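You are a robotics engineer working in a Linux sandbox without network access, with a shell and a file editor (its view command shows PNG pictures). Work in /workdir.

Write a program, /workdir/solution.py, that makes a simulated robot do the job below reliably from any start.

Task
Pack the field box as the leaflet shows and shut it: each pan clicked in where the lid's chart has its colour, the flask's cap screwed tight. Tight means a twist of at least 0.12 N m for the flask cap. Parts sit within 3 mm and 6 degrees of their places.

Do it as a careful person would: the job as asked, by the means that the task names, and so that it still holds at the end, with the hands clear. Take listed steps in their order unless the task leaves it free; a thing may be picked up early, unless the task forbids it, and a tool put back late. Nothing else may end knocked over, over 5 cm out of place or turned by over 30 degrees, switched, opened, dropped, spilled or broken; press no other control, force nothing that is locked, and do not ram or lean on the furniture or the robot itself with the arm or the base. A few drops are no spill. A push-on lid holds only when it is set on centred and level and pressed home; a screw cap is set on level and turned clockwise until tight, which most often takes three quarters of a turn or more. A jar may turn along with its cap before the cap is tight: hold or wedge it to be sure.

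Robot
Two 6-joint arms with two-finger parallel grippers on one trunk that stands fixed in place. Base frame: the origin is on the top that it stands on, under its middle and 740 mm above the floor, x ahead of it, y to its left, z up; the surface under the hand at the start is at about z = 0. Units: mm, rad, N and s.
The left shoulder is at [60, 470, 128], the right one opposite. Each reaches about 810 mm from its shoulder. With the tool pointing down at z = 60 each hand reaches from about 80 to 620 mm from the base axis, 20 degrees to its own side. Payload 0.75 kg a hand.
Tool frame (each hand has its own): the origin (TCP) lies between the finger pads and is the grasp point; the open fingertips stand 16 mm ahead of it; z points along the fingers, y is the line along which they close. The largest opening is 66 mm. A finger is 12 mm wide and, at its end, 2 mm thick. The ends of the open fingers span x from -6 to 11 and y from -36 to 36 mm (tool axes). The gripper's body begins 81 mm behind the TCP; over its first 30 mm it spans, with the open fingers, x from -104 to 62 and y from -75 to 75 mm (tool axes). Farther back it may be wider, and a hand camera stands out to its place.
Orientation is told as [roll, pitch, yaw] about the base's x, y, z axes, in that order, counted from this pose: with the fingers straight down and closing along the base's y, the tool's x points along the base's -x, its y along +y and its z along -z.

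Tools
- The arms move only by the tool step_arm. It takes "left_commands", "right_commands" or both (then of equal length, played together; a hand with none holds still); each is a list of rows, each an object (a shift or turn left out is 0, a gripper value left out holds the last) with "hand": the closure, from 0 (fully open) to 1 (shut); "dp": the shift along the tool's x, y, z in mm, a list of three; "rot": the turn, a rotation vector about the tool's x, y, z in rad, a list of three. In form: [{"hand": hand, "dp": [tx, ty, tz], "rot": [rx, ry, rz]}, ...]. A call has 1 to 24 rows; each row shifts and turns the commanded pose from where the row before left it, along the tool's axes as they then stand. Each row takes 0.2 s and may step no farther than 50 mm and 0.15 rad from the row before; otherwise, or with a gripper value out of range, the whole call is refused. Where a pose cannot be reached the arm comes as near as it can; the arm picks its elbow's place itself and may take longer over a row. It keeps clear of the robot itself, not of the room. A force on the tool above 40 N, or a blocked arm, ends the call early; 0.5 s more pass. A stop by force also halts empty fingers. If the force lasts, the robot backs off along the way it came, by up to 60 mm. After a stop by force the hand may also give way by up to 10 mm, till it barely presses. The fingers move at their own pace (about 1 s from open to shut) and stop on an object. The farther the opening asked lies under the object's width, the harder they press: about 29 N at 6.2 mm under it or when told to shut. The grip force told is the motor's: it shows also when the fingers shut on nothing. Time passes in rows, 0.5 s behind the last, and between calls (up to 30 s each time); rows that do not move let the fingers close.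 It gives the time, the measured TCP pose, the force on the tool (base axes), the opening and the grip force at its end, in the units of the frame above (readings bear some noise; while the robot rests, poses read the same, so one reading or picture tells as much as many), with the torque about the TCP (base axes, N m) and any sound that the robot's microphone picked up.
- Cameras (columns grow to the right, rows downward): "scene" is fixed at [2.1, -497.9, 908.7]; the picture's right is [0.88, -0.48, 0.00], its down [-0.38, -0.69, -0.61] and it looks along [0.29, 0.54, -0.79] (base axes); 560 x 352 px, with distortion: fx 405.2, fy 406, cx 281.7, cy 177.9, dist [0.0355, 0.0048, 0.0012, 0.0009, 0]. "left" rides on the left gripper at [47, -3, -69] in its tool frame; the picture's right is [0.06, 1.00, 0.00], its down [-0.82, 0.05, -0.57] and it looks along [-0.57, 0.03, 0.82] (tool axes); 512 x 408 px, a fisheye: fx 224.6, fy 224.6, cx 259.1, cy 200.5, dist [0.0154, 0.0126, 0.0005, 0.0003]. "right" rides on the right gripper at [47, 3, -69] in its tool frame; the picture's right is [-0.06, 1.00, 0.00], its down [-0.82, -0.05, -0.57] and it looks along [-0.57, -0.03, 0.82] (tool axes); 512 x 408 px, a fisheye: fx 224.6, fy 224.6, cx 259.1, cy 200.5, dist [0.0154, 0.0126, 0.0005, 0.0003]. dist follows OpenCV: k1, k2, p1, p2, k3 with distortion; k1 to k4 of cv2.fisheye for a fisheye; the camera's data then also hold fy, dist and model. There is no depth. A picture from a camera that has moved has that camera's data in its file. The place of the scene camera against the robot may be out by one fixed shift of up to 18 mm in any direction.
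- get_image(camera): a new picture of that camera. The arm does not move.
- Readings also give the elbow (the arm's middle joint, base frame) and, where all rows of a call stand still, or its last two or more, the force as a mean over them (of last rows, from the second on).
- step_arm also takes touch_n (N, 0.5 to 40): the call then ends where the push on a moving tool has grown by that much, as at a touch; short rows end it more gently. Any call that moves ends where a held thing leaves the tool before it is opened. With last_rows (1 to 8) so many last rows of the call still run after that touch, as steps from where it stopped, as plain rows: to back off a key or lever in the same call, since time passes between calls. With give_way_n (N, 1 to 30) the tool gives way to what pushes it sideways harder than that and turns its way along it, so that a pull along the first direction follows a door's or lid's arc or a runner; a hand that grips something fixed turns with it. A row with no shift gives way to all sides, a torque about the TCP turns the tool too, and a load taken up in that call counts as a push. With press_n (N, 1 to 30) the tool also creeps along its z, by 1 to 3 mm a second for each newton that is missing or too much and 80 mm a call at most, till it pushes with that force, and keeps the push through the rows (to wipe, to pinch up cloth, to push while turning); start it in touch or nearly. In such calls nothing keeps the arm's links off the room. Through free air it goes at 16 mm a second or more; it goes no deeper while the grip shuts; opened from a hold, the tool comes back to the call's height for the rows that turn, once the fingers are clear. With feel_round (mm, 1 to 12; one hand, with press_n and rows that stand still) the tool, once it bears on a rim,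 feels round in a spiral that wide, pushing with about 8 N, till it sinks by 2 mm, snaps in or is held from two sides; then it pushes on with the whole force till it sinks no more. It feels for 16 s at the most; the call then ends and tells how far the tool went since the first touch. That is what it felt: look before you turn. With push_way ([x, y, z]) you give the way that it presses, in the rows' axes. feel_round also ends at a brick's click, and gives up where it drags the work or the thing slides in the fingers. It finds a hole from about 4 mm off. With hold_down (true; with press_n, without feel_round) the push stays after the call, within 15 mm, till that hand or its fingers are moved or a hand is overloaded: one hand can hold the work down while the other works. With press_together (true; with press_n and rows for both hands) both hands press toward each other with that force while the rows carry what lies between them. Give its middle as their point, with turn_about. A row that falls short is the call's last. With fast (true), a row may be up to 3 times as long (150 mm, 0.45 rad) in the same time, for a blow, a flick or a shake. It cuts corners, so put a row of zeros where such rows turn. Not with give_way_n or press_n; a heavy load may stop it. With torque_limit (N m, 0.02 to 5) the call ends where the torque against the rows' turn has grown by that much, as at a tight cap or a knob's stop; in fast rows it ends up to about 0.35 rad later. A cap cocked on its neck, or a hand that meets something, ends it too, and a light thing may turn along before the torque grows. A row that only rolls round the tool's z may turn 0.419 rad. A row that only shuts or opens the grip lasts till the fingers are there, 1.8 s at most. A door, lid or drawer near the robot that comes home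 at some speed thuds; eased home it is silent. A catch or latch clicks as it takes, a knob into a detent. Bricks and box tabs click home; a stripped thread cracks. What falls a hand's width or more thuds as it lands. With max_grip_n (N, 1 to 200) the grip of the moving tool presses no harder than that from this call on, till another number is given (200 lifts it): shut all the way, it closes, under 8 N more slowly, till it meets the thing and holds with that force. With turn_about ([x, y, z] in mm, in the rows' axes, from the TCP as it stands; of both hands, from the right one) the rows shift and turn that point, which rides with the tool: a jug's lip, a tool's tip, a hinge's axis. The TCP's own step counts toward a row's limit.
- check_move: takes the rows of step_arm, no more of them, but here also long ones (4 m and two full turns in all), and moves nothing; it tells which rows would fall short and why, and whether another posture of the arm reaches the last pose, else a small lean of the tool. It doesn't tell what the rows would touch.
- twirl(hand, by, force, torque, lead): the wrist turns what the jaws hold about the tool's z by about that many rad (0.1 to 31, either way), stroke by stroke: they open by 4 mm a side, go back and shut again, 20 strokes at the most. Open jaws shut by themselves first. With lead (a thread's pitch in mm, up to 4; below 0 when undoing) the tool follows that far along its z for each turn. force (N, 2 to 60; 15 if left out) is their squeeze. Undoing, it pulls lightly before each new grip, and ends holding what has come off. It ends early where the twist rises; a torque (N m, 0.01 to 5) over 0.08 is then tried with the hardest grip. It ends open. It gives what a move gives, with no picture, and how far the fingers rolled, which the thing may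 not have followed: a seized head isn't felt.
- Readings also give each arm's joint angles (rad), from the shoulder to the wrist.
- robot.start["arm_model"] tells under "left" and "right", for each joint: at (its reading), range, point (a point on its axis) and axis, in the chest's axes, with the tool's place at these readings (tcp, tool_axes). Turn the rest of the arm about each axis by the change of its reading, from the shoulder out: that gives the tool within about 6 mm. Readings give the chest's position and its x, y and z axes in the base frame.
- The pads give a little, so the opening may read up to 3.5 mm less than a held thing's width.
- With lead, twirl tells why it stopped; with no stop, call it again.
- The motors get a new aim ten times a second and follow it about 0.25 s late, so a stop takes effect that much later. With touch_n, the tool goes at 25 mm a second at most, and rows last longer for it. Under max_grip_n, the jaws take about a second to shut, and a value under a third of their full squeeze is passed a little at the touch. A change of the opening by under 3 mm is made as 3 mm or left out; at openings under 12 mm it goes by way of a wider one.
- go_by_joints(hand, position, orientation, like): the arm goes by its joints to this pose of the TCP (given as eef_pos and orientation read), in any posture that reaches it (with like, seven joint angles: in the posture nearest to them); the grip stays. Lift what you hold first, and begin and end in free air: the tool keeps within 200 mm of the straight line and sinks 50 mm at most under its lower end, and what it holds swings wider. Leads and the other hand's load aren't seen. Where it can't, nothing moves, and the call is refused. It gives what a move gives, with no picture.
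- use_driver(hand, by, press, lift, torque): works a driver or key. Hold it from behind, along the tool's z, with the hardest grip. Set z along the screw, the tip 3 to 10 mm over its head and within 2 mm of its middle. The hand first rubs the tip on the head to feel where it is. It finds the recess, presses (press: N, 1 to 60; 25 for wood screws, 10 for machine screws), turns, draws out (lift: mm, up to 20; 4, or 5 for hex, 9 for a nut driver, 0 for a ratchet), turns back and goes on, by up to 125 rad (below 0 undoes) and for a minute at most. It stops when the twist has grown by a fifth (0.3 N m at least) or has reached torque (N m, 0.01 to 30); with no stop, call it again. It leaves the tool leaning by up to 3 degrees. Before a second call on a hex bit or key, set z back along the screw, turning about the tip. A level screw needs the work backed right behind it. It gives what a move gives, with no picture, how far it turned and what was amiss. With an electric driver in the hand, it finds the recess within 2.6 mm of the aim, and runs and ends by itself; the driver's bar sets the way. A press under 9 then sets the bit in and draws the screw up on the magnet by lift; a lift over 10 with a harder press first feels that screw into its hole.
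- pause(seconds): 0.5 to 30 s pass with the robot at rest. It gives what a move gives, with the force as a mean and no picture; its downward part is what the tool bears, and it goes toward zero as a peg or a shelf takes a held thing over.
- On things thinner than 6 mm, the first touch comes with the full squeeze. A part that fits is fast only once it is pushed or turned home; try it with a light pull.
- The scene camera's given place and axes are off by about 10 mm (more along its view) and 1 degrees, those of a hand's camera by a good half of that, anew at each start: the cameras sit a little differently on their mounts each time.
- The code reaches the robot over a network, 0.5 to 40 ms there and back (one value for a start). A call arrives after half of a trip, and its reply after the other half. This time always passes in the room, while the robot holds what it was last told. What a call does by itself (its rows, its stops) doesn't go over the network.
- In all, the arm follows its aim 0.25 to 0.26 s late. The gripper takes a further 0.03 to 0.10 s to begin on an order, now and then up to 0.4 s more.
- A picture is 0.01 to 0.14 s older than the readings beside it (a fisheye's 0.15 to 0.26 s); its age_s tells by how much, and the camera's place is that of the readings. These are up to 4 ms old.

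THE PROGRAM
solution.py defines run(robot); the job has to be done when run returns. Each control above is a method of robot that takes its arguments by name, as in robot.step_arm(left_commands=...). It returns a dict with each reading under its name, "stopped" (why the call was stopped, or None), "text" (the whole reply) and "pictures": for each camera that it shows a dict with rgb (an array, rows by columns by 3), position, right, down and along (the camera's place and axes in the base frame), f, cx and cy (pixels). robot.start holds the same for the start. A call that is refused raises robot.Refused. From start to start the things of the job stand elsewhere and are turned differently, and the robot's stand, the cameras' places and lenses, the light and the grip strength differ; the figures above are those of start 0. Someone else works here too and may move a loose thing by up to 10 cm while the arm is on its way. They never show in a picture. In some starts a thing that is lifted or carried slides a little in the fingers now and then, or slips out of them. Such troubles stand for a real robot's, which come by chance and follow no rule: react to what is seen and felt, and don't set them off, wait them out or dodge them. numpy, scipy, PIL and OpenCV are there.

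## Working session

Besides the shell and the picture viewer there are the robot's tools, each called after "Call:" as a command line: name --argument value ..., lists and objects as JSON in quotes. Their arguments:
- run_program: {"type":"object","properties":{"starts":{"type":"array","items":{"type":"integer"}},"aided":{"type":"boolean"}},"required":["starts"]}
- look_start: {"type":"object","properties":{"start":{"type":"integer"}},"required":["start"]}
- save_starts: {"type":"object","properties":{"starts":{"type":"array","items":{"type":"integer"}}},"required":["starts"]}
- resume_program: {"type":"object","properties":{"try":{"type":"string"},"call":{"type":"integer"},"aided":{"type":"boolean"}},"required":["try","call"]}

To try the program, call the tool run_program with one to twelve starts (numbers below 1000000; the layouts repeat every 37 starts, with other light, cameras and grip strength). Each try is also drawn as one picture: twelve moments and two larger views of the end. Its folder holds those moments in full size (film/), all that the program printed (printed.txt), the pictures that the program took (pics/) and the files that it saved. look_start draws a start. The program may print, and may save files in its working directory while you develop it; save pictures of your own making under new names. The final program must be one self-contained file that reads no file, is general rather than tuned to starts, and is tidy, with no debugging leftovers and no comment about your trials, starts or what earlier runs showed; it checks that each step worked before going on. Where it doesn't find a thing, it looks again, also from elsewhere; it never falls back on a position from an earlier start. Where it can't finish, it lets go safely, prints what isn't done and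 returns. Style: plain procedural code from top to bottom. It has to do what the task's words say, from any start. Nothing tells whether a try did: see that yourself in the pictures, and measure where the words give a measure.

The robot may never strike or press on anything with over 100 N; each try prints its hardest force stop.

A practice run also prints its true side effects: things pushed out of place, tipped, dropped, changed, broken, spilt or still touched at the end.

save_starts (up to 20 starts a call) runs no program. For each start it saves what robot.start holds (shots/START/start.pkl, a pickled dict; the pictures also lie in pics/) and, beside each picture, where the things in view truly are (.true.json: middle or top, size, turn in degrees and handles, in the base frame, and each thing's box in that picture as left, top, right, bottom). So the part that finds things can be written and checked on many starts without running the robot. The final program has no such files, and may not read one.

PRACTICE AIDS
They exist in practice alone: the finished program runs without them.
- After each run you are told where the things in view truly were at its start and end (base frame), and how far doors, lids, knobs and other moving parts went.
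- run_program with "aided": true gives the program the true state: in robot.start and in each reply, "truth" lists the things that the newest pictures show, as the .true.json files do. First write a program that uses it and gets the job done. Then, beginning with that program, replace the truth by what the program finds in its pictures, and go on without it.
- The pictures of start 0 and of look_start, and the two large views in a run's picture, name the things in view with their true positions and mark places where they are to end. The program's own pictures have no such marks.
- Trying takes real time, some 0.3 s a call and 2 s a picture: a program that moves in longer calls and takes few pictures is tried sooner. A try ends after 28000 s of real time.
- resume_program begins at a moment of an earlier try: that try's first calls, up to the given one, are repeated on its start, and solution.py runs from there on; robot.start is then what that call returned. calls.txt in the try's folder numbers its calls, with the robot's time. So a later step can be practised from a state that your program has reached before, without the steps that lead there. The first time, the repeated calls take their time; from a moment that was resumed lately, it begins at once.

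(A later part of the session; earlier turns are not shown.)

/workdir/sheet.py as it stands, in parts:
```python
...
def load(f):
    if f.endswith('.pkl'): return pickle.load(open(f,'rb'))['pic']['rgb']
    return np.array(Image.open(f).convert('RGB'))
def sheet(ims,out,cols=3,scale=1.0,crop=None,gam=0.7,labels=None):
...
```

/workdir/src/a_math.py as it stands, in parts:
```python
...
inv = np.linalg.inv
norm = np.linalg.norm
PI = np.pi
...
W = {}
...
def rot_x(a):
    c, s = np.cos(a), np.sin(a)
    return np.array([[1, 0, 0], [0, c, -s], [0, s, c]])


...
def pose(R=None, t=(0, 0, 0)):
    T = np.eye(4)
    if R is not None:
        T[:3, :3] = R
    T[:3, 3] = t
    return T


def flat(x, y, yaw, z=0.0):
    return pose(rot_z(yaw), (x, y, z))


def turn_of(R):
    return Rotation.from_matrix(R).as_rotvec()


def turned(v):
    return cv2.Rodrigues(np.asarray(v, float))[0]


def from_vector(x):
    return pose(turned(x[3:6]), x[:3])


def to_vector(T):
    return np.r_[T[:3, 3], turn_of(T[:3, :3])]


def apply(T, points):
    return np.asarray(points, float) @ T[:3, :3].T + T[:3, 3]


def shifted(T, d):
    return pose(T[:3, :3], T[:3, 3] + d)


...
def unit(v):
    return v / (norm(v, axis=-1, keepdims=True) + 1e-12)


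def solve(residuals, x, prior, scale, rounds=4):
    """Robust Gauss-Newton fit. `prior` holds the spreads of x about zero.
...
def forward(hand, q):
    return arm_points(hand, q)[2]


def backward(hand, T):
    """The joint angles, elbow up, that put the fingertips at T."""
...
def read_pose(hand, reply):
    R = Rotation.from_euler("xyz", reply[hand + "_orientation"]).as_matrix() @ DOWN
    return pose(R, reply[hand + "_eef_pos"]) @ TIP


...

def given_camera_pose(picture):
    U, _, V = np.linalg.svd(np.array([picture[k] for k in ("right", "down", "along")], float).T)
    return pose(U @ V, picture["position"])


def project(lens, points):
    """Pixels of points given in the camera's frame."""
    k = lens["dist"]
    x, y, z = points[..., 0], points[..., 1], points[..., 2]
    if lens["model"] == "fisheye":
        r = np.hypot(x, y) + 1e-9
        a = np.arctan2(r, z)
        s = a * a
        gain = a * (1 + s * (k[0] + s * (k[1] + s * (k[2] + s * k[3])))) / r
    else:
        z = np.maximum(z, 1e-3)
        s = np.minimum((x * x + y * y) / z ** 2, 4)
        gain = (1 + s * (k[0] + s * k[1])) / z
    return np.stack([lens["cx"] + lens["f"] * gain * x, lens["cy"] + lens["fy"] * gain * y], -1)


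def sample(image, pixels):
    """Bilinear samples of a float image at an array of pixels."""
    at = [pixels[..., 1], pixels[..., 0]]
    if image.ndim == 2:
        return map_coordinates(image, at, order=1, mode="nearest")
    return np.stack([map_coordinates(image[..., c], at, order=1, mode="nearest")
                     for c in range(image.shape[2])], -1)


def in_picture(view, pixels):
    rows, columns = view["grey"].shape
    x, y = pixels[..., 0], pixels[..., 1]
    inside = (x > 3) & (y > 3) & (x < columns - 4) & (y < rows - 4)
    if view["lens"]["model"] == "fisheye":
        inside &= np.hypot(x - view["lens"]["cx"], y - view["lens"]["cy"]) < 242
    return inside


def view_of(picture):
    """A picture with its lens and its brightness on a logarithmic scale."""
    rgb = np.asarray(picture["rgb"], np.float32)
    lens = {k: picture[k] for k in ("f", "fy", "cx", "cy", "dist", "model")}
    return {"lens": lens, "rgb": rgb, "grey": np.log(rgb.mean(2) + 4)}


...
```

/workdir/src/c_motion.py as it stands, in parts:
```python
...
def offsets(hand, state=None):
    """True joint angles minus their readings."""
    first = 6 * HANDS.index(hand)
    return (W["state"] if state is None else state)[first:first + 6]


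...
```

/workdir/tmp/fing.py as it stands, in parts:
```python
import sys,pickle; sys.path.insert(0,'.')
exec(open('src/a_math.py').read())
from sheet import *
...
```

```bash
cd /workdir; python - <<'E'
s=open('src/a_math.py').read()
i=s.index('def given_camera_pose')
s=s[:i]+'''def project(lens, points):
    """Pixels of points given in a fisheye camera's frame."""
    k = lens["dist"]
    x, y, z = points[..., 0], points[..., 1], points[..., 2]
    r = np.hypot(x, y) + 1e-9
    a = np.arctan2(r, z)
    s = a * a
    gain = a * (1 + s * (k[0] + s * (k[1] + s * (k[2] + s * k[3])))) / r
    return np.stack([lens["cx"] + lens["f"] * gain * x, lens["cy"] + lens["fy"] * gain * y], -1)


def sample(image, pixels):
    """Bilinear samples of a float image at an array of pixels."""
    at = [pixels[..., 1], pixels[..., 0]]
    if image.ndim == 2:
        return map_coordinates(image, at, order=1, mode="nearest")
    return np.stack([sample(image[..., c], pixels) for c in range(image.shape[2])], -1)


def along(a, b, count):
    """Marks spread over a line. A mark is a point and the line's direction there."""
    a, b = np.array(a, float), np.array(b, float)
    points = a + (b - a) * ((np.arange(count) + 0.5) / count)[:, None]
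    return np.c_[points, np.tile(unit(b - a), (count, 1))]


def outline(x0, x1, y0, y1, z, spacing, corner=2.0):
    """Marks on a level rectangle, anticlockwise."""
    marks = []
    corners = np.array([[x0, y0, z], [x1, y0, z], [x1, y1, z], [x0, y1, z]], float)
    for a, b in zip(corners, np.roll(corners, -1, 0)):
        inset = corner * unit(b - a)
        marks.append(along(a + inset, b - inset, max(2, int(norm(b - a) / spacing))))
    return np.vstack(marks)


def ring(x, y, z, radius, count):
    """Marks on a level circle, anticlockwise."""
    a = np.arange(count) * 2 * PI / count
    return np.c_[x + radius * np.cos(a), y + radius * np.sin(a), 0 * a + z, -np.sin(a), np.cos(a), 0 * a]


def moved(T, marks):
    return np.c_[apply(T, marks[:, :3]), marks[:, 3:] @ T[:3, :3].T]


def line_pixels(lens, marks):
    """Pixels of marks given in the camera's frame, and the normals to their right."""
    pixels = project(lens, marks[:, :3])
    d = unit(project(lens, marks[:, :3] + 0.3 * marks[:, 3:]) - pixels)
    return pixels, np.c_[-d[:, 1], d[:, 0]]


def line_errors(lens, marks, found):
    pixels, normals = line_pixels(lens, marks)
    return ((found - pixels) * normals).sum(1)


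def trace(lens, image, marks, reach, ridge=False):
    """Looks up to `reach` mm to either side of each mark for a bright ridge or a rising edge.

    Returns the pixels found and their contrast.
    """
    pixels, normals = line_pixels(lens, marks)
    scale = lens["f"] / norm(marks[:, :3], axis=1, keepdims=True)
    across, lengthwise = normals * scale, normals[:, ::-1] * [1, -1] * scale
    steps = np.arange(-reach - 4, reach + 4.01, 0.2)
    line = pixels[:, None] + steps[None, :, None] * across[:, None]
    profile = np.mean([sample(image, line + s * lengthwise[:, None]) for s in (-2, -1, 0, 1, 2)], 0)
    sigma = 5 * max(1.1 if ridge else 0.4, 1 / np.median(scale))
    if ridge:
        response = -gaussian_filter1d(profile - profile.mean(1, keepdims=True), sigma, order=2) * sigma ** 2
    else:
        response = gaussian_filter1d(profile, sigma, order=1) * sigma
    before, middle, after = response[:, :-2], response[:, 1:-1], response[:, 2:]
    peak = (middle >= before) & (middle > after) & (abs(steps[1:-1]) <= reach)
    k = np.where(peak, middle, -np.inf).argmax(1)
    a, b, c = (r[np.arange(len(k)), k] for r in (before, middle, after))
    offset = steps[k + 1] + 0.1 * np.clip((a - c) / (a - 2 * b + c - 1e-9), -1, 1)
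    return pixels + offset[:, None] * across, np.where(peak.any(1), b, 0)
'''
open('src/a_math.py','w').write(s)
E
cat > src/b_vision.py <<'E'


# ------------------------------------------------------------------ seeing

FINGER_UP = np.array([0.199, 0.436, -1])
FINGER_DOWN = np.array([-0.353, 0.095, -1])


def finger_corners(opening):
    """For each finger the ends of its tip and the edges that rise from them."""
    for side in (1, -1):
        mirror = np.array([1, side, 1])
        yield (side, mirror * [9.1, opening / 2 + 1.7, 0], mirror * FINGER_UP,
               mirror * [-0.8, opening / 2, 0], mirror * FINGER_DOWN)


def finger_marks(opening):
    marks = []
    for side, outer, up, inner, down in finger_corners(opening):
        lines = np.vstack([along(outer + 30 * up, outer + 2 * up, 10),
                           along(inner + [7.5, 0, 0], inner + [1.5, 0, 0], 6),
                           along(inner + 2 * down, inner + 35 * down, 10)])
        marks.append(lines * [1, 1, 1, side, side, side])
    return np.vstack(marks)


def view_of(hand, picture, reply):
    rgb = np.asarray(picture["rgb"], np.float32)
    return {"hand": hand, "lens": {k: picture[k] for k in ("f", "fy", "cx", "cy", "dist")},
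            "rgb": rgb, "grey": np.log(rgb.mean(2) + 4), "opening": reply[hand + "_width"],
            "joints": backward(hand, read_pose(hand, reply))}


def look(hand):
    return view_of(hand, W["robot"].get_image(camera=hand)["pictures"][hand], W["reply"])


def tips_in(view, state=None):
    return forward(view["hand"], view["joints"] + offsets(view["hand"], state))


def camera_in(view):
    return tips_in(view) @ W[view["hand"]]["mount"]


def find_mount(hand, views):
    """Finds where the camera sits on the hand from the outlines of the fingers."""
    picture = W["robot"].start["pictures"][hand]
    axes = Rotation.from_matrix(np.array([picture[k] for k in ("right", "down", "along")]).T).as_matrix()
    given = inv(read_pose(hand, W["robot"].start)) @ pose(axes, picture["position"])
    shifts = np.array(list(itertools.product(np.arange(-18, 18.1, 1.5), repeat=3)))
    score = 0
    for view in views:
        marks = finger_marks(view["opening"])
        normals = line_pixels(view["lens"], moved(inv(given), marks))[1]
        pixels = project(view["lens"], apply(inv(given), marks[:, :3] - shifts[:, None]))
        grey = cv2.GaussianBlur(view["grey"], (0, 0), 1.5)
        score += np.clip(sample(grey, pixels + 2 * normals) - sample(grey, pixels - 2 * normals), -0.2, 0.3).mean(1)

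    def mount(x):
        return shifted(given @ pose(turned(x[3:])), x[:3])

    def marks_at(x, view):
        return moved(inv(mount(x)), finger_marks(view["opening"]))

    x = np.r_[shifts[score.argmax()], 0, 0, 0]
    for reach in (2.5, 1.5, 1.0):
        seen = [trace(v["lens"], np.sqrt(v["rgb"].mean(2)), marks_at(x, v), reach) for v in views]
        x = solve(lambda y: np.concatenate([line_errors(v["lens"], marks_at(y, v), found)[contrast > 0.15]
                                            for v, (found, contrast) in zip(views, seen)]),
                  x, [5, 5, 6, 0.008, 0.008, 0.008], 0.4)[0]
    W[hand]["mount"] = mount(x)


def open_pixels(view):
    """A mask of the picture without the fingers and the dark border."""
    if "open" not in view:
        lens, camera = view["lens"], inv(W[view["hand"]]["mount"])
        mask = np.zeros(view["grey"].shape, np.uint8)
        cv2.circle(mask, (int(lens["cx"]), int(lens["cy"])), 246, 1, -1)
        rise = np.linspace(0, 1, 20)[:, None]
        for side, outer, up, inner, down in finger_corners(view["opening"]):
            rim = np.vstack([(outer + 75 * rise * up)[::-1], inner + 95 * rise * down])
            pixels = np.vstack([project(lens, apply(camera, rim)), [[lens["cx"] + side * 400, 500]]])
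            cv2.fillPoly(mask, [np.round(pixels).astype(np.int32)], 0)
        view["open"] = cv2.erode(mask, np.ones((7, 7), np.uint8), borderValue=0).astype(np.float32)
    return view["open"]


def hidden(eye, points, solids):
    """Which points lie behind one of the solids, seen from the eye."""
    behind = np.zeros(len(points), bool)
    for _, T, half in solids:
        start, ends = apply(inv(T), eye), apply(inv(T), points)
        a, b = (-half - start) / (ends - start + 1e-9), (half - start) / (ends - start + 1e-9)
        enters, leaves = np.minimum(a, b).max(1), np.maximum(a, b).min(1)
        behind |= (enters < leaves) & (enters < 1) & (leaves > 0)
    return behind


def in_sight(view, camera, points, solids=()):
    pixels = project(view["lens"], apply(inv(camera), points))
    return (sample(open_pixels(view), pixels) > 0.99) & ~hidden(camera[:3, 3], points, solids)


def from_above(view, image, x, y, z):
    """The image laid onto the level z of the base frame; rows follow y and columns x."""
    points = np.stack(np.broadcast_arrays(x[None], y[:, None], z), -1)
    pixels = project(view["lens"], apply(inv(camera_in(view)), points)).astype(np.float32)
    return cv2.remap(image, pixels[..., 0], pixels[..., 1], cv2.INTER_LINEAR)


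# ----------------------------------------------------------------- the box

def rib_marks():
    """The middle lines of the ribs round the box's sockets."""
    marks = []
    edges = np.array([-113.87, -87.8, -60.8, -33.8, -6.8, 19.27])
    for near, far in ((20.56, 55.65), (-29.8, 5.34)):
        marks += [along((x, near + 3, 7), (x, far - 3, 7), 4) for x in edges]
        marks += [along((a + 3, y, 7), (b - 3, y, 7), 3) for a, b in zip(edges, edges[1:]) for y in (near, far)]
    for socket in ((41.8, 68.1, -15.4, 63.5, 8.5), (83, 123.3, -30.5, 1.8, 8.5),
                   (61.8, 106, -67.3, -45.4, 8.3), (80, 126.8, 16.8, 63.6, 11)):
        marks.append(outline(*socket, 8, 3))
    return np.vstack(marks)


RIBS = rib_marks()


def box_pose(state=None):
    return flat(*(W["state"] if state is None else state)[12:])


def search_box(view, yaws):
    """Sets the box to where the pattern of its ribs matches the picture best."""
    step = 1.5
    x, y = np.arange(-100, 620, step), np.arange(-360, 360, step)
    grey = from_above(view, view["grey"], x, y, 7)
    rgb = cv2.GaussianBlur(from_above(view, view["rgb"], x, y, 7), (0, 0), 2) + 4
    plain = (rgb.max(2) < 1.3 * rgb.min(2)) & (from_above(view, open_pixels(view), x, y, 7) > 0.99)
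    ridges = np.clip(cv2.GaussianBlur(grey, (0, 0), 1) - cv2.GaussianBlur(grey, (0, 0), 2.6), -0.03, 0.03) * plain
    best = -np.inf
    for yaw in yaws:
        pattern = np.zeros((200, 200), np.float32)
        for mark in moved(flat(0, 0, yaw), RIBS):
            a, b = (np.round(16 * (100 + (mark[:2] + k * mark[3:5]) / step)).astype(int).tolist() for k in (-4, 4))
            cv2.line(pattern, a, b, 1, 1, cv2.LINE_8, 4)
        _, score, _, (i, j) = cv2.minMaxLoc(cv2.matchTemplate(ridges, pattern / pattern.sum(), cv2.TM_CCORR))
        if score > best:
            best, W["state"][12:] = score, (x[i + 100], y[j + 100], yaw)
    W["spread"][12:] = W["spread"][:, 12:] = 0
    W["spread"][12:, 12:] = np.diag([30, 30, 0.15]) ** 2
    return best


def box_features(view):
    """Groups of (marks in the box's frame, image, is a ridge, least contrast, weight) that should be in sight."""
    box = box_pose()
    ribs = RIBS[in_sight(view, camera_in(view), apply(box, RIBS[:, :3]), [])]
    return [(ribs, view["grey"], True, 0.02, 1.0)]


def fit_box(view):
    """Fits the box in the picture, and refines the joint offsets and the box's place with it.

    Returns the pose of the fingertips in the box's frame, or None if the fit is poor.
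    """
    lens, mount, state = view["lens"], W[view["hand"]]["mount"], W["state"]
    expected = inv(box_pose()) @ tips_in(view)
    slopes = np.stack([to_vector(inv(expected) @ inv(box_pose(state + d)) @ tips_in(view, state + d)) / 1e-5
                       for d in np.eye(15) * 1e-5], 1)
    root = np.linalg.cholesky(slopes @ W["spread"] @ slopes.T + np.diag([1, 1, 0.7, 0.004, 0.004, 0.005]) ** 2)
    groups = [g for g in box_features(view) if len(g[0])]
    if not groups:
        return None

    def seen_from(y):
        return inv(expected @ from_vector(root @ y) @ mount)

    def errors(y):
        T = seen_from(y)
        return np.concatenate([weight * line_errors(lens, moved(T, marks), found)[contrast > least]
                               for (marks, _, _, least, weight), (found, contrast) in zip(groups, traced)])

    y = np.zeros(6)
    for reach in (5, 3, 2, 1.4):
        traced = [trace(lens, image, moved(seen_from(y), marks), reach, ridge) for marks, image, ridge, _, _ in groups]
        y, info = solve(errors, y, np.ones(6), reach / 2.5)
    scale = lens["f"] / norm(seen_from(y)[:3, 3])
    good = (abs(errors(y)) < max(0.5, 0.35 * scale)).sum()
    total = sum(len(g[0]) for g in groups)
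    view["fit"] = (good, total, np.median(abs(errors(y))), y)
    if good < max(20, 0.5 * total):
        return None
    gain = W["spread"] @ slopes.T @ inv(root).T
    W["state"] = state + gain @ y
    W["spread"] = W["spread"] - gain @ (np.eye(6) - inv(np.eye(6) + info / 2)) @ gain.T
    return expected @ from_vector(root @ y)
E
cat > dev.py <<'E'
import sys,pickle,glob,time,types
for f in sorted(glob.glob('src/[a-d]_*.py')): exec(compile(open(f).read(),f,'exec'))
from sheet import sheet,plot
np.set_printoptions(precision=2,suppress=True,linewidth=200)
ld=lambda f:pickle.load(open(f,'rb'))
def lv(f):
    d=ld(f); v=view_of(d['hand'],d['pic'],d['r']); v['truth']=d.get('truth'); v['r']=d['r']; return v
def fresh(n):
    st=ld(f'shots/{n%37}/start.pkl'); W.clear()
    W.update(robot=types.SimpleNamespace(start=st),reply=st,state=np.zeros(15),spread=np.diag(np.r_[[.015]*5,.06,[.015]*5,.06,1,1,1]**2),left={},right={})
    return st
def draw(v,sets,k=2,gam=0.7):
    im=(255*(cv2.resize(v['rgb'],None,fx=k,fy=k,interpolation=cv2.INTER_CUBIC).clip(0,255)/255)**gam).astype(np.uint8)
    for i,P in enumerate(sets):
        for q in P: cv2.circle(im,tuple(int(a) for a in (q+.5)*k),1,[(255,0,0),(0,255,0),(0,90,255),(255,255,0)][i%4],-1)
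    return im
E
cat > tmp/t1.py <<'E'
exec(open('dev.py').read())
for s in (0,1,4,9,15,25):
    st=fresh(s); V=[lv(f'runs/010_start{s}/S_{i}.pkl') for i in range(7)]
    t=time.time()
    find_mount('right',[view_of('right',st['pictures']['right'],st)]+V[:2]); find_mount('left',[view_of('left',st['pictures']['left'],st)]+V[3:5])
    print(s,to_vector(W['left']['mount']),to_vector(W['right']['mount']),'%.1fs'%(time.time()-t))
    for i in (5,6,2):
        t=time.time()
        if i==6: b=0
        else: b=search_box(V[i],np.radians(np.arange(0,360,2.5)))
        s0=W['state'][12:]*[1,1,57.3]
        r=fit_box(V[i]); print('  ',i,'%.4f'%b,s0,r is not None,V[i]['fit'][:2],'%.2f'%V[i]['fit'][2],V[i]['fit'][3],W['state'][12:]*[1,1,57.3],offsets(V[i]['hand'])*57.3,'%.1fs'%(time.time()-t))
E
python tmp/t1.py
```

```text
0 [ 53.49  -3.7  -90.66  -0.48  -0.46   1.45] [ 48.19   0.56 -86.62  -0.46  -0.5    1.56] 1.0s
   5 0.0252 [315.5   79.5  265.02] True (np.int64(182), 184) 0.12 [ 0.32 -0.23 -0.02 -2.27 -3.06 -0.2 ] [336.57  67.43 265.92] [-0.08  0.35 -0.59  2.03 -2.24 -0.28] 0.9s
   6 0.0000 [336.57  67.43 265.92] True (np.int64(154), 168) 0.16 [ 0.46  0.51  0.76 -0.1  -0.95 -0.  ] [340.12  67.21 266.29] [-0.03  0.44 -0.54  2.5  -2.58 -0.54] 0.0s
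   2 0.0148 [315.5   57.   265.02] True (np.int64(171), 184) 0.12 [ 0.23  0.16 -0.53  1.75 -0.85 -0.3 ] [329.61  60.43 264.24] [ 0.1  -0.31 -0.36 -1.51 -0.49 -0.42] 0.9s
1 [ 48.32  -1.7  -86.44  -0.5   -0.45   1.46] [ 50.02   3.64 -84.93  -0.46  -0.5    1.57] 1.3s
   5 0.0283 [293.    64.5  185.01] True (np.int64(180), 182) 0.11 [-0.09  0.1  -0.01  0.77  0.88  0.06] [285.98  67.21 184.8 ] [ 0.03 -0.11  0.16 -0.68  0.63  0.08] 0.9s
   6 0.0000 [285.98  67.21 184.8 ] True (np.int64(170), 184) 0.18 [-0.23  0.08 -0.25 -0.3  -0.34 -0.53] [285.49  67.78 185.48] [ 0.01 -0.11  0.13 -0.62  0.69 -0.71] 0.0s
   2 0.0219 [294.5   57.   182.51] True (np.int64(173), 175) 0.15 [ 0.25 -0.01 -0.38 -0.28 -1.27  0.25] [298.65  68.73 182.85] [-0.01 -0.12 -0.45  0.15 -1.    0.34] 1.0s
4 [ 52.51  -5.03 -95.1   -0.49  -0.46   1.45] [ 36.95   6.73 -81.82  -0.47  -0.51   1.58] 1.3s
   5 0.0267 [243.5  48.   20. ] True (np.int64(182), 184) 0.12 [-0.01 -0.1  -0.11 -1.19  0.15  0.06] [249.05  51.7   19.21] [-0.04 -0.11  0.    0.96  0.18  0.08] 1.0s
   6 0.0000 [249.05  51.7   19.21] True (np.int64(176), 181) 0.12 [-0.04 -0.02 -0.27 -0.75 -0.78 -0.14] [249.94  52.87  20.12] [-0.04 -0.12  0.    1.26  0.32 -0.82] 0.0s
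   2 0.0260 [258.5  52.5  17.5] True (np.int64(179), 180) 0.09 [-0.12 -0.24  0.1  -2.12  0.41  0.56] [245.36  54.17  16.47] [-0.09  0.04  0.09  1.8   0.17  0.77] 1.0s
9 [ 48.01   0.37 -85.05  -0.5   -0.46   1.46] [ 48.41   0.83 -75.55  -0.46  -0.5    1.57] 1.3s
   5 0.0219 [206.    15.   170.01] True (np.int64(180), 182) 0.10 [ 0.2  -0.24 -0.25 -2.38 -1.47  0.23] [223.57  11.11 170.02] [-0.11 -0.02 -0.37  2.04 -0.98  0.31] 0.6s
   6 0.0000 [223.57  11.11 170.02] True (np.int64(125), 137) 0.14 [-0.39  0.32  0.15 -0.5  -0.48 -0.12] [224.44  10.15 171.37] [-0.05 -0.04 -0.3   2.14 -1.   -0.99] 0.0s
   2 0.0183 [231.5    1.5  170.01] True (np.int64(175), 184) 0.17 [ 0.02 -0.38 -0.37 -3.09  0.38  0.9 ] [213.21  10.33 169.83] [-0.14 -0.3  -0.12  2.62  0.15  1.19] 0.7s
15 [ 46.89  -1.14 -86.59  -0.5   -0.45   1.46] [ 41.46   5.5  -79.44  -0.47  -0.49   1.59] 1.5s
   5 0.0257 [287.    24.   267.52] True (np.int64(177), 184) 0.13 [ 0.1  -0.46  0.1  -4.39 -1.47  0.37] [314.    28.6  267.25] [-0.18  0.22 -0.18  3.67 -0.89  0.49] 0.9s
   6 0.0000 [314.    28.6  267.25] True (np.int64(160), 171) 0.16 [ 0.21  0.09  1.01 -0.91 -2.17  0.18] [319.13  31.08 269.39] [-0.24  0.32 -0.1   4.59 -1.1  -1.57] 0.0s
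   2 0.0275 [317.    24.   270.02] True (np.int64(182), 184) 0.11 [ 0.02 -0.25 -0.16 -2.29  0.13  0.35] [305.06  30.09 269.39] [-0.1  -0.11 -0.1   1.89 -0.07  0.48] 0.9s
25 [ 40.95  -4.48 -81.89  -0.49  -0.47   1.46] [ 48.96   5.41 -86.28  -0.47  -0.49   1.58] 1.5s
   5 0.0198 [294.5 118.5   5. ] True (np.int64(158), 162) 0.10 [ 0.25 -0.    0.2  -0.33 -2.17 -0.14] [301.13 106.12   6.5 ] [-0.01  0.41 -0.34  0.41 -1.66 -0.2 ] 0.9s
   6 0.0000 [301.13 106.12   6.5 ] True (np.int64(171), 176) 0.13 [ 0.07  0.3   0.06 -0.1  -0.72  0.02] [302.07 105.58   6.88] [ 0.01  0.45 -0.38  0.6  -1.8  -0.51] 0.0s
   2 0.0236 [300.5  93.    5. ] True (np.int64(157), 167) 0.11 [ 0.11 -0.18  0.1  -0.85 -1.19  0.2 ] [298.94 102.77   3.73] [-0.03  0.23 -0.23  0.61 -0.98  0.3 ] 0.9s
```

```bash
cd /workdir; cat > tmp/t2.py <<'E'
exec(open('dev.py').read())
TB={0:(323,67,-96),1:(294,73,-175),4:(247,43,18),9:(221,11,170),15:(304,29,-92),25:(293,95,5)}
k=np.array([1,1,1,57.3,57.3,57.3])
for s in TB:
    st=fresh(s); V=[lv(f'runs/010_start{s}/S_{i}.pkl') for i in range(7)]
    find_mount('right',[view_of('right',st['pictures']['right'],st)]+V[:2]); find_mount('left',[view_of('left',st['pictures']['left'],st)]+V[3:5])
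    B=flat(TB[s][0],TB[s][1],np.radians(TB[s][2]))
    for i in (5,6,2):
        W['state'][:12]=0; W['spread']=np.diag(np.r_[[.05]*12,1,1,1]**2)
        search_box(V[i],np.radians(TB[s][2]+np.arange(-8,9,2.)))
        r=fit_box(V[i]); T=B@r; R=forward(V[i]['hand'],V[i]['joints'])
        print(s,i,'tool',to_vector(inv(R)@T)*k,'base',T[:3,3]-R[:3,3],turn_of(T[:3,:3]@R[:3,:3].T)*57.3,'dq',(backward(V[i]['hand'],T)-V[i]['joints'])*57.3)
E
python tmp/t2.py
```

```text
0 5 tool [-1.59 -7.8   0.79 -2.35 -3.09  1.39] base [-6.2  -4.98 -0.84] [-1.66 -3.51 -1.39] dq [-2.1  -2.27  3.91  2.65 -4.49 -0.47]
0 6 tool [ 5.21 -4.19  0.88  1.45 -3.77  1.56] base [-5.23 -4.15 -0.96] [-1.46 -3.75 -1.6 ] dq [-2.18 -2.08  3.43  2.87 -4.16 -0.51]
0 2 tool [-5.2   5.86 -3.91  1.8  -1.46 -0.  ] base [-2.9   7.3   3.87] [ 0.47 -2.27  0.01] dq [ 1.49  0.49 -1.51 -2.   -0.23  1.05]
1 5 tool [ 3.85  7.84 -0.08  0.68  0.94 -0.05] base [5.2  7.02 0.14] [0.52 1.04 0.06] dq [ 1.25 -0.25  0.36 -0.75  0.77  1.08]
1 6 tool [-5.11  7.45 -0.24 -0.5   0.79 -0.31] base [5.19 7.39 0.41] [0.5  0.78 0.32] dq [ 1.22 -0.35  0.45 -0.48  0.67  0.86]
1 2 tool [-5.56  2.92 -2.72 -0.43 -1.89 -1.81] base [-0.12  6.26  2.75] [ 1.85 -0.48  1.84] dq [ 0.16 -0.27 -0.06  0.31 -1.59 -1.6 ]
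4 5 tool [-6.45 -3.43 -0.75 -1.14  0.11  1.16] base [-0.11 -7.29  0.83] [ 0.63 -0.97 -1.15] dq [-0.86  2.08 -3.55  1.16  1.66  0.53]
4 6 tool [-0.55 -7.36 -1.23 -0.97 -1.27  1.17] base [ 0.5  -7.38  1.17] [ 0.96 -1.27 -1.18] dq [-1.05  1.97 -3.24  1.57  1.62  0.33]
4 2 tool [ 9.77 -3.54  0.79 -2.14  0.45 -1.03] base [ -1.29 -10.3   -1.02] [0.56 2.09 1.08] dq [-1.33 -2.41  4.11  2.22 -1.35 -2.02]
9 5 tool [-3.69  3.36 -2.19 -2.22 -1.67  0.04] base [ 4.64 -1.72  2.27] [-0.46 -2.74 -0.03] dq [-0.63 -0.51  0.47  2.38 -1.44 -0.22]
9 6 tool [-6.6  -0.64 -1.89  0.36 -2.58  0.17] base [ 6.57 -0.71  1.94] [-0.37 -2.58 -0.2 ] dq [-0.32 -0.41  0.31  2.2  -1.3   0.05]
9 2 tool [-3.32  0.75 -2.84 -3.03  0.01  0.64] base [0.81 3.23 2.93] [ 1.37  2.72 -0.56] dq [-1.29  0.91 -2.    3.12  0.92 -0.03]
15 5 tool [ 0.41 -0.38  2.08 -4.71 -1.42 -0.74] base [-0.5   0.18 -2.08] [ 0.88 -4.83  0.78] dq [-2.24 -1.18  2.49  4.89 -2.21 -2.37]
15 6 tool [-0.8   0.6   1.97 -1.25 -5.18 -0.37] base [ 0.82  0.62 -1.95] [ 1.22 -5.19  0.31] dq [-2.37 -0.89  1.95  5.26 -1.84 -2.39]
15 2 tool [ 0.39  7.09 -1.98 -2.3  -0.03  1.6 ] base [-6.53  2.85  1.88] [ 1.1   2.05 -1.57] dq [-0.18 -0.11 -0.18  2.34  0.06  1.87]
25 5 tool [-10.95 -13.13   1.87  -0.37  -2.01   1.26] base [ -6.67 -15.74  -1.83] [-1.6  -1.25 -1.27] dq [-1.69  1.14 -1.44  0.57 -1.65 -0.34]
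25 6 tool [  5.29 -15.84   1.36   1.32  -1.41   1.32] base [ -5.36 -15.8   -1.53] [-1.32 -1.4  -1.34] dq [-1.75  1.27 -1.64  0.75 -1.4  -0.36]
25 2 tool [ 5.55  1.05  1.41 -0.81 -1.2  -1.04] base [-3.43 -4.46 -1.47] [1.42 0.17 1.07] dq [-0.15 -2.83  4.91  0.74 -3.33 -1.06]
```

```bash
cd /workdir; cat > tmp/t3.py <<'E'
exec(open('dev.py').read())
TB={0:(323,67,-96),1:(294,73,-175),4:(247,43,18),9:(221,11,170),15:(304,29,-92),25:(293,95,5)}
ims=[]
for s in (0,4,15,25):
    st=fresh(s); V=[lv(f'runs/010_start{s}/S_{i}.pkl') for i in range(7)]
    find_mount('right',[view_of('right',st['pictures']['right'],st)]+V[:2]); find_mount('left',[view_of('left',st['pictures']['left'],st)]+V[3:5])
    B=flat(TB[s][0],TB[s][1],np.radians(TB[s][2]))
    for i,js in ((5,(3,4)),(2,(0,))):
        W['state'][:12]=0; W['spread']=np.diag(np.r_[[.05]*12,1,1,1]**2); h=V[i]['hand']
        search_box(V[i],np.radians(TB[s][2]+np.arange(-8,9,2.)))
        r=fit_box(V[i]); T=B@r; R=forward(h,V[i]['joints']); dq=backward(h,T)-V[i]['joints']
        for j in js:
            v=V[j]; R2=forward(h,v['joints']); A=forward(h,v['joints']+dq); Bm=pose(T[:3,:3]@R[:3,:3].T@R2[:3,:3],R2[:3,3]+T[:3,3]-R[:3,3])
            P=np.array([t['centre'][:2]+[t['foot_top_z'][1]] for t in v['truth'] if 'box' not in t['name']])
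            im=draw(v,[],2)
            for X,c in ((A,(255,0,0)),(Bm,(0,255,0)),(R2,(0,0,0))):
                for q in project(v['lens'],apply(inv(X@W[h]['mount']),P)): cv2.circle(im,tuple(int(a) for a in (q+.5)*2),3,c,-1)
            ims.append(im)
sheet(ims,'tmp/a.png',3,1,crop=(240,0,800,440),gam=1)
E
python tmp/t3.py
```

```text
(no output)
```

View /workdir/tmp/a.png

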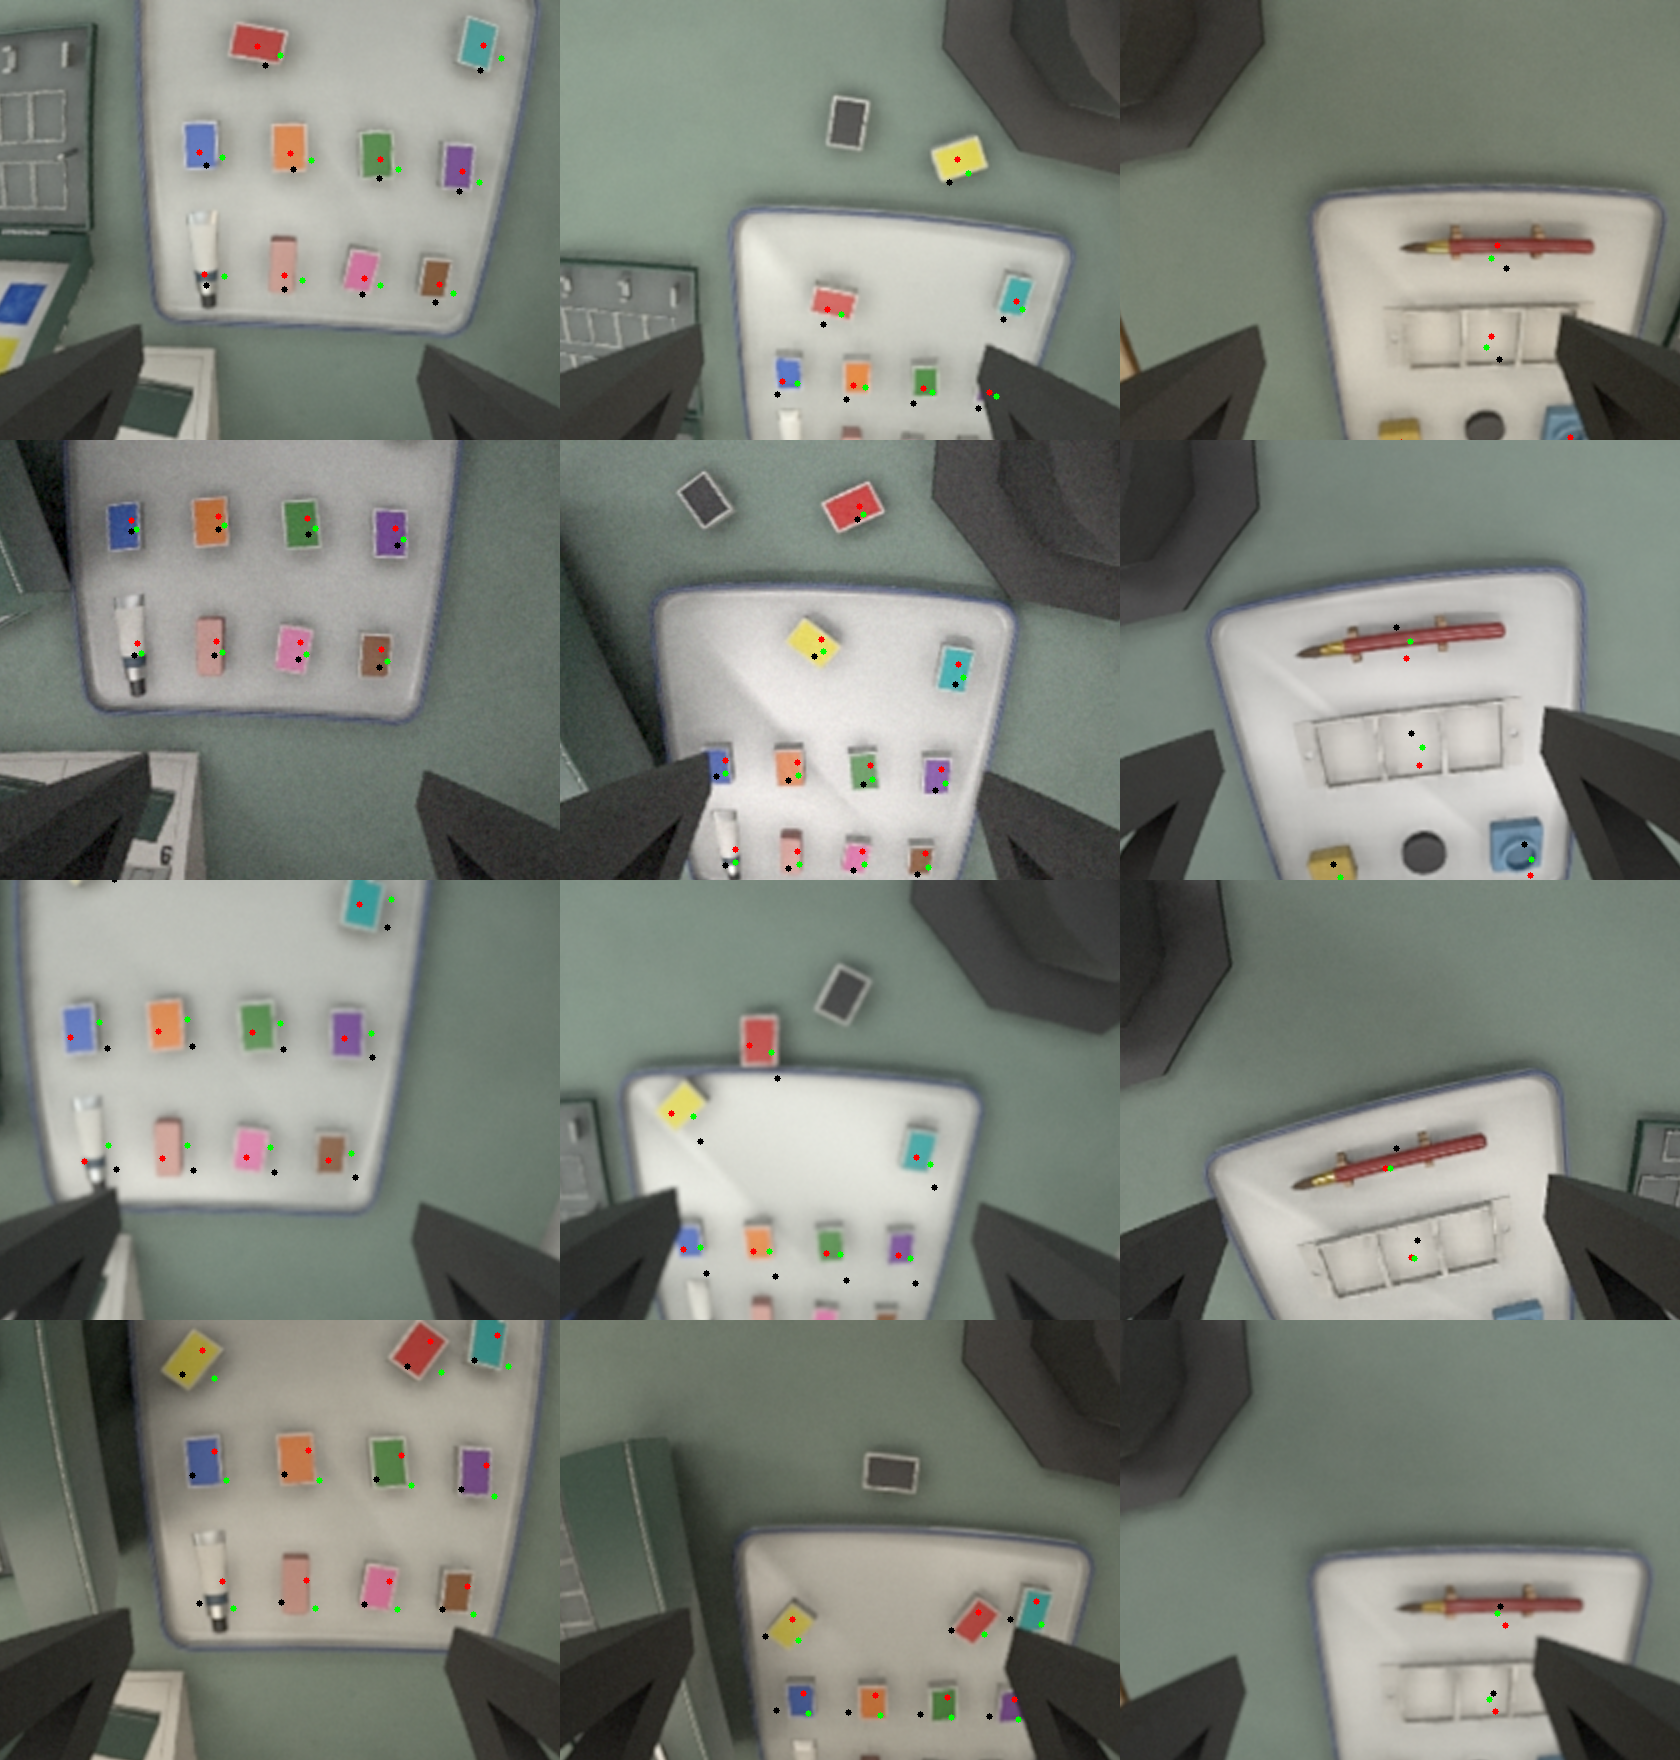

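```bash
cd /workdir; cat > tmp/t4.py <<'E'
exec(open('dev.py').read())
def wire(im,lens,T,x0,x1,y0,y1,z0,z1,c,k):
    P=np.array(list(itertools.product((x0,x1),(y0,y1),(z0,z1))),float)
    for a,b in itertools.combinations(P,2):
        if (a!=b).sum()==1:
            for q in project(lens,apply(T,np.linspace(a,b,int(norm(a-b)/5)+2))): cv2.circle(im,tuple(int(t) for t in (q+.5)*k),1,c,-1)
ims=[]
for s,i,crop in ((4,6,(90,0,490,250)),(9,5,(0,0,400,250)),(15,5,(100,0,500,250)),(1,2,(60,0,460,250))):
    st=fresh(s); V=[lv(f'runs/010_start{s}/S_{j}.pkl') for j in range(7)]; v=V[i]; h=v['hand']
    find_mount(h,[view_of(h,st['pictures'][h],st)]+(V[:2] if h=='right' else V[3:5]))
    W['spread']=np.diag(np.r_[[.05]*12,1,1,1]**2)
    search_box(v,np.radians(np.arange(0,360,2.5))); T=inv(fit_box(v)@W[h]['mount'])
    k=2.4; im=draw(v,[],k,0.55)
    wire(im,v['lens'],T,-133,133,-73,73,0,13,(255,0,0),k)
    L=pose(rot_x(-np.radians(108)),(0,74,13))
    wire(im,v['lens'],T@L,-133,133,-147,-1,0,27,(255,255,0),k)
    ims.append(im[int(crop[1]*k):int(crop[3]*k),int(crop[0]*k):int(crop[2]*k)])
sheet(ims,'tmp/a.png',2,1,gam=1)
E
python tmp/t4.py
```

```text
(no output)
```

View /workdir/tmp/a.png

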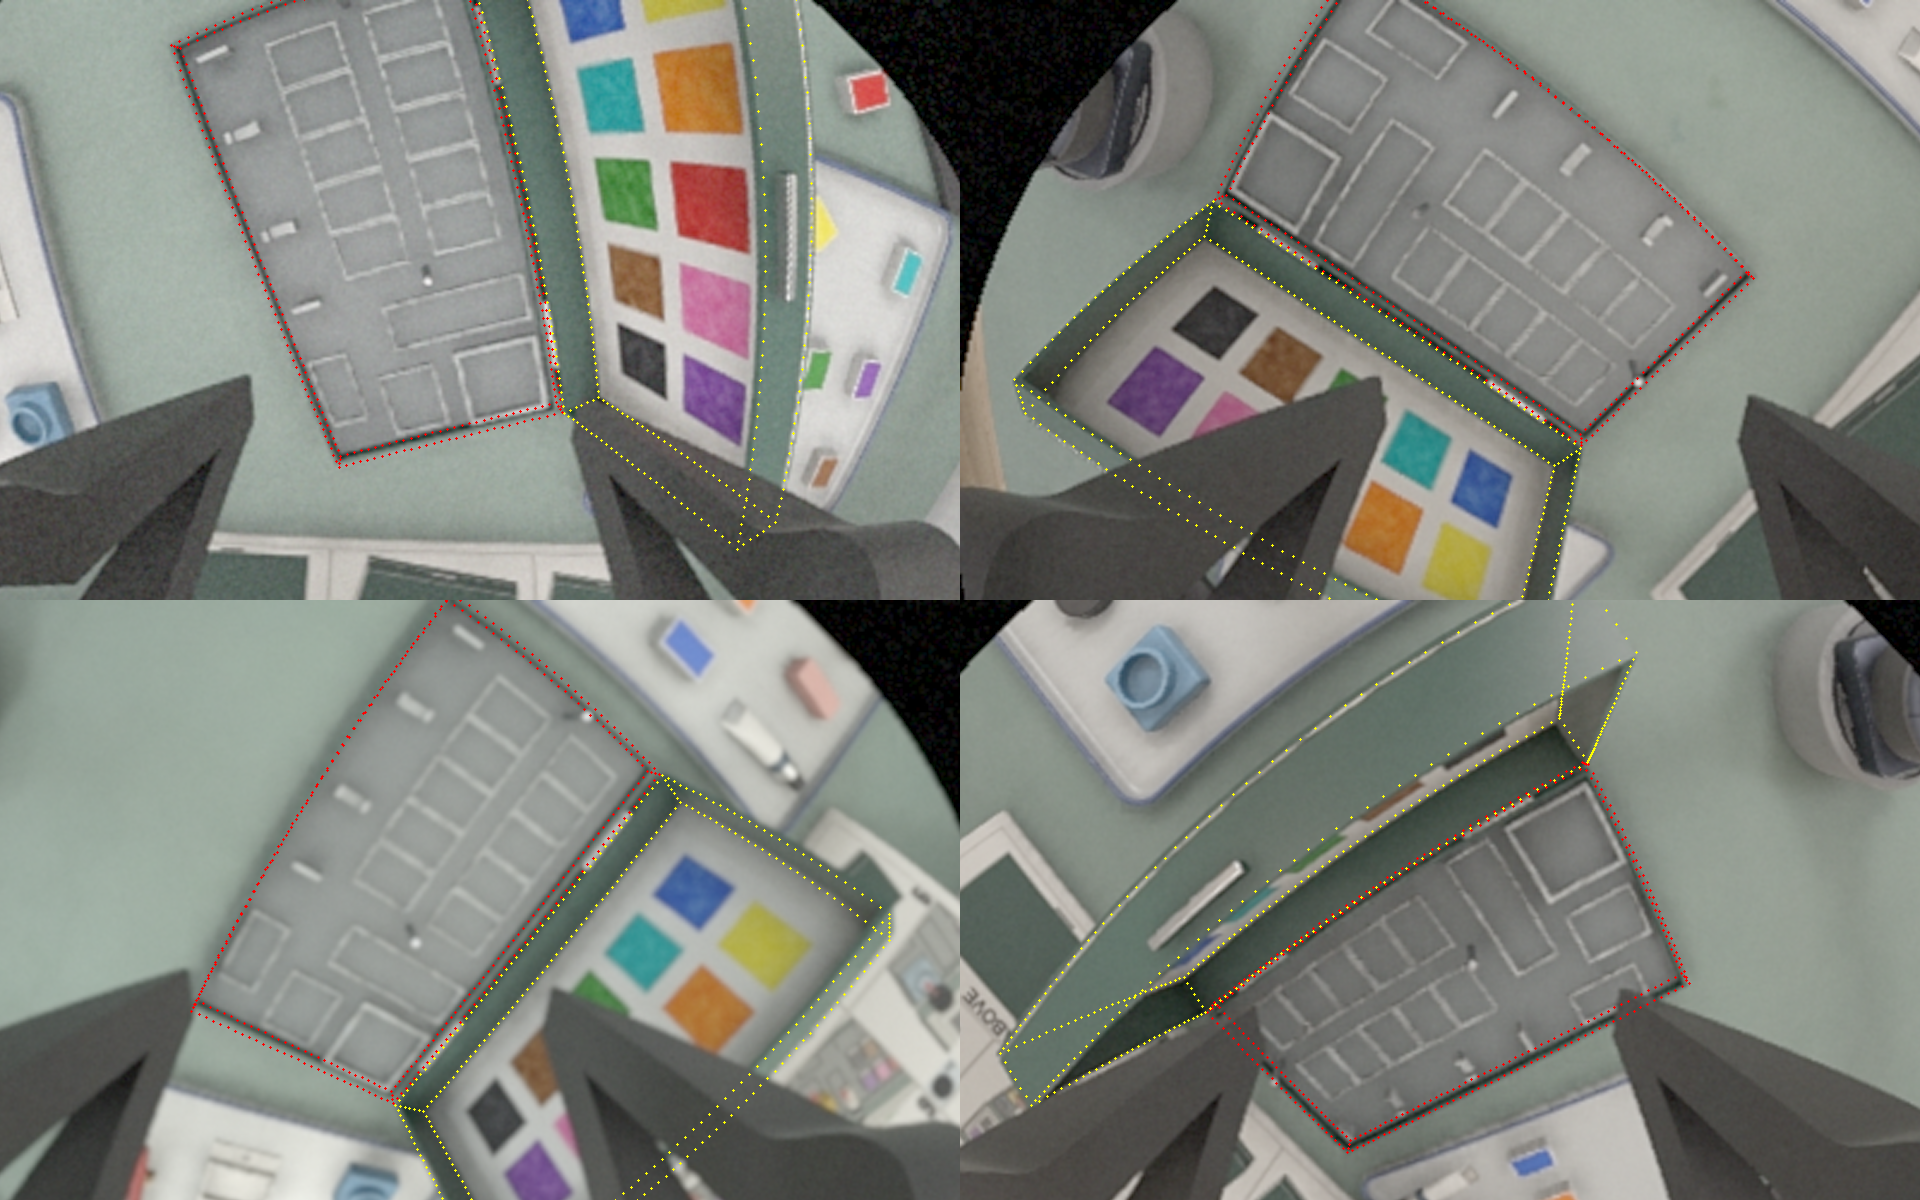

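```bash
cd /workdir; cat > tmp/t5.py <<'E'
exec(open('dev.py').read())
def orth(v,T,x0,x1,y0,y1,z,s,g=10):
    x,y=np.meshgrid(np.arange(x0,x1,1/s),np.arange(y1,y0,-1/s))
    p=project(v['lens'],apply(T,np.stack([x,y,0*x+z],-1))).astype(np.float32)
    im=cv2.remap(v['rgb'],p[...,0],p[...,1],cv2.INTER_CUBIC).clip(0,255).astype(np.uint8)
    for a in np.arange(np.ceil(x0/g)*g,x1,g):
        for b in np.arange(np.ceil(y0/g)*g,y1,g): cv2.circle(im,(int((a-x0)*s),int((y1-b)*s)),2 if a%50==0 and b%50==0 else 1,(255,0,0),-1)
    return im
if __name__=='__main__':
  ims=[]
  for s,i in ((15,5),(9,5)):
    st=fresh(s); V=[lv(f'runs/010_start{s}/S_{j}.pkl') for j in range(7)]; v=V[i]; h=v['hand']
    find_mount(h,[view_of(h,st['pictures'][h],st)]+(V[:2] if h=='right' else V[3:5]))
    W['spread']=np.diag(np.r_[[.05]*12,1,1,1]**2)
    search_box(v,np.radians(np.arange(0,360,2.5))); T=inv(fit_box(v)@W[h]['mount'])
    ims.append(orth(v,T@pose(rot_x(-np.radians(108)),(0,74,13)),-140,140,-150,0,25,2.5))
  sheet(ims,'tmp/a.png',2,1,gam=0.8)
  ims=[]
  for i in range(28,43):
    d=ld(f'runs/006_start34/B_{i}.pkl'); ims.append(d['pic']['rgb'])
  sheet(ims,'tmp/b.png',5,0.75,crop=(0,0,512,300),gam=0.9,labels=list(range(28,43)))
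E
python tmp/t5.py
```

```text
(no output)
```

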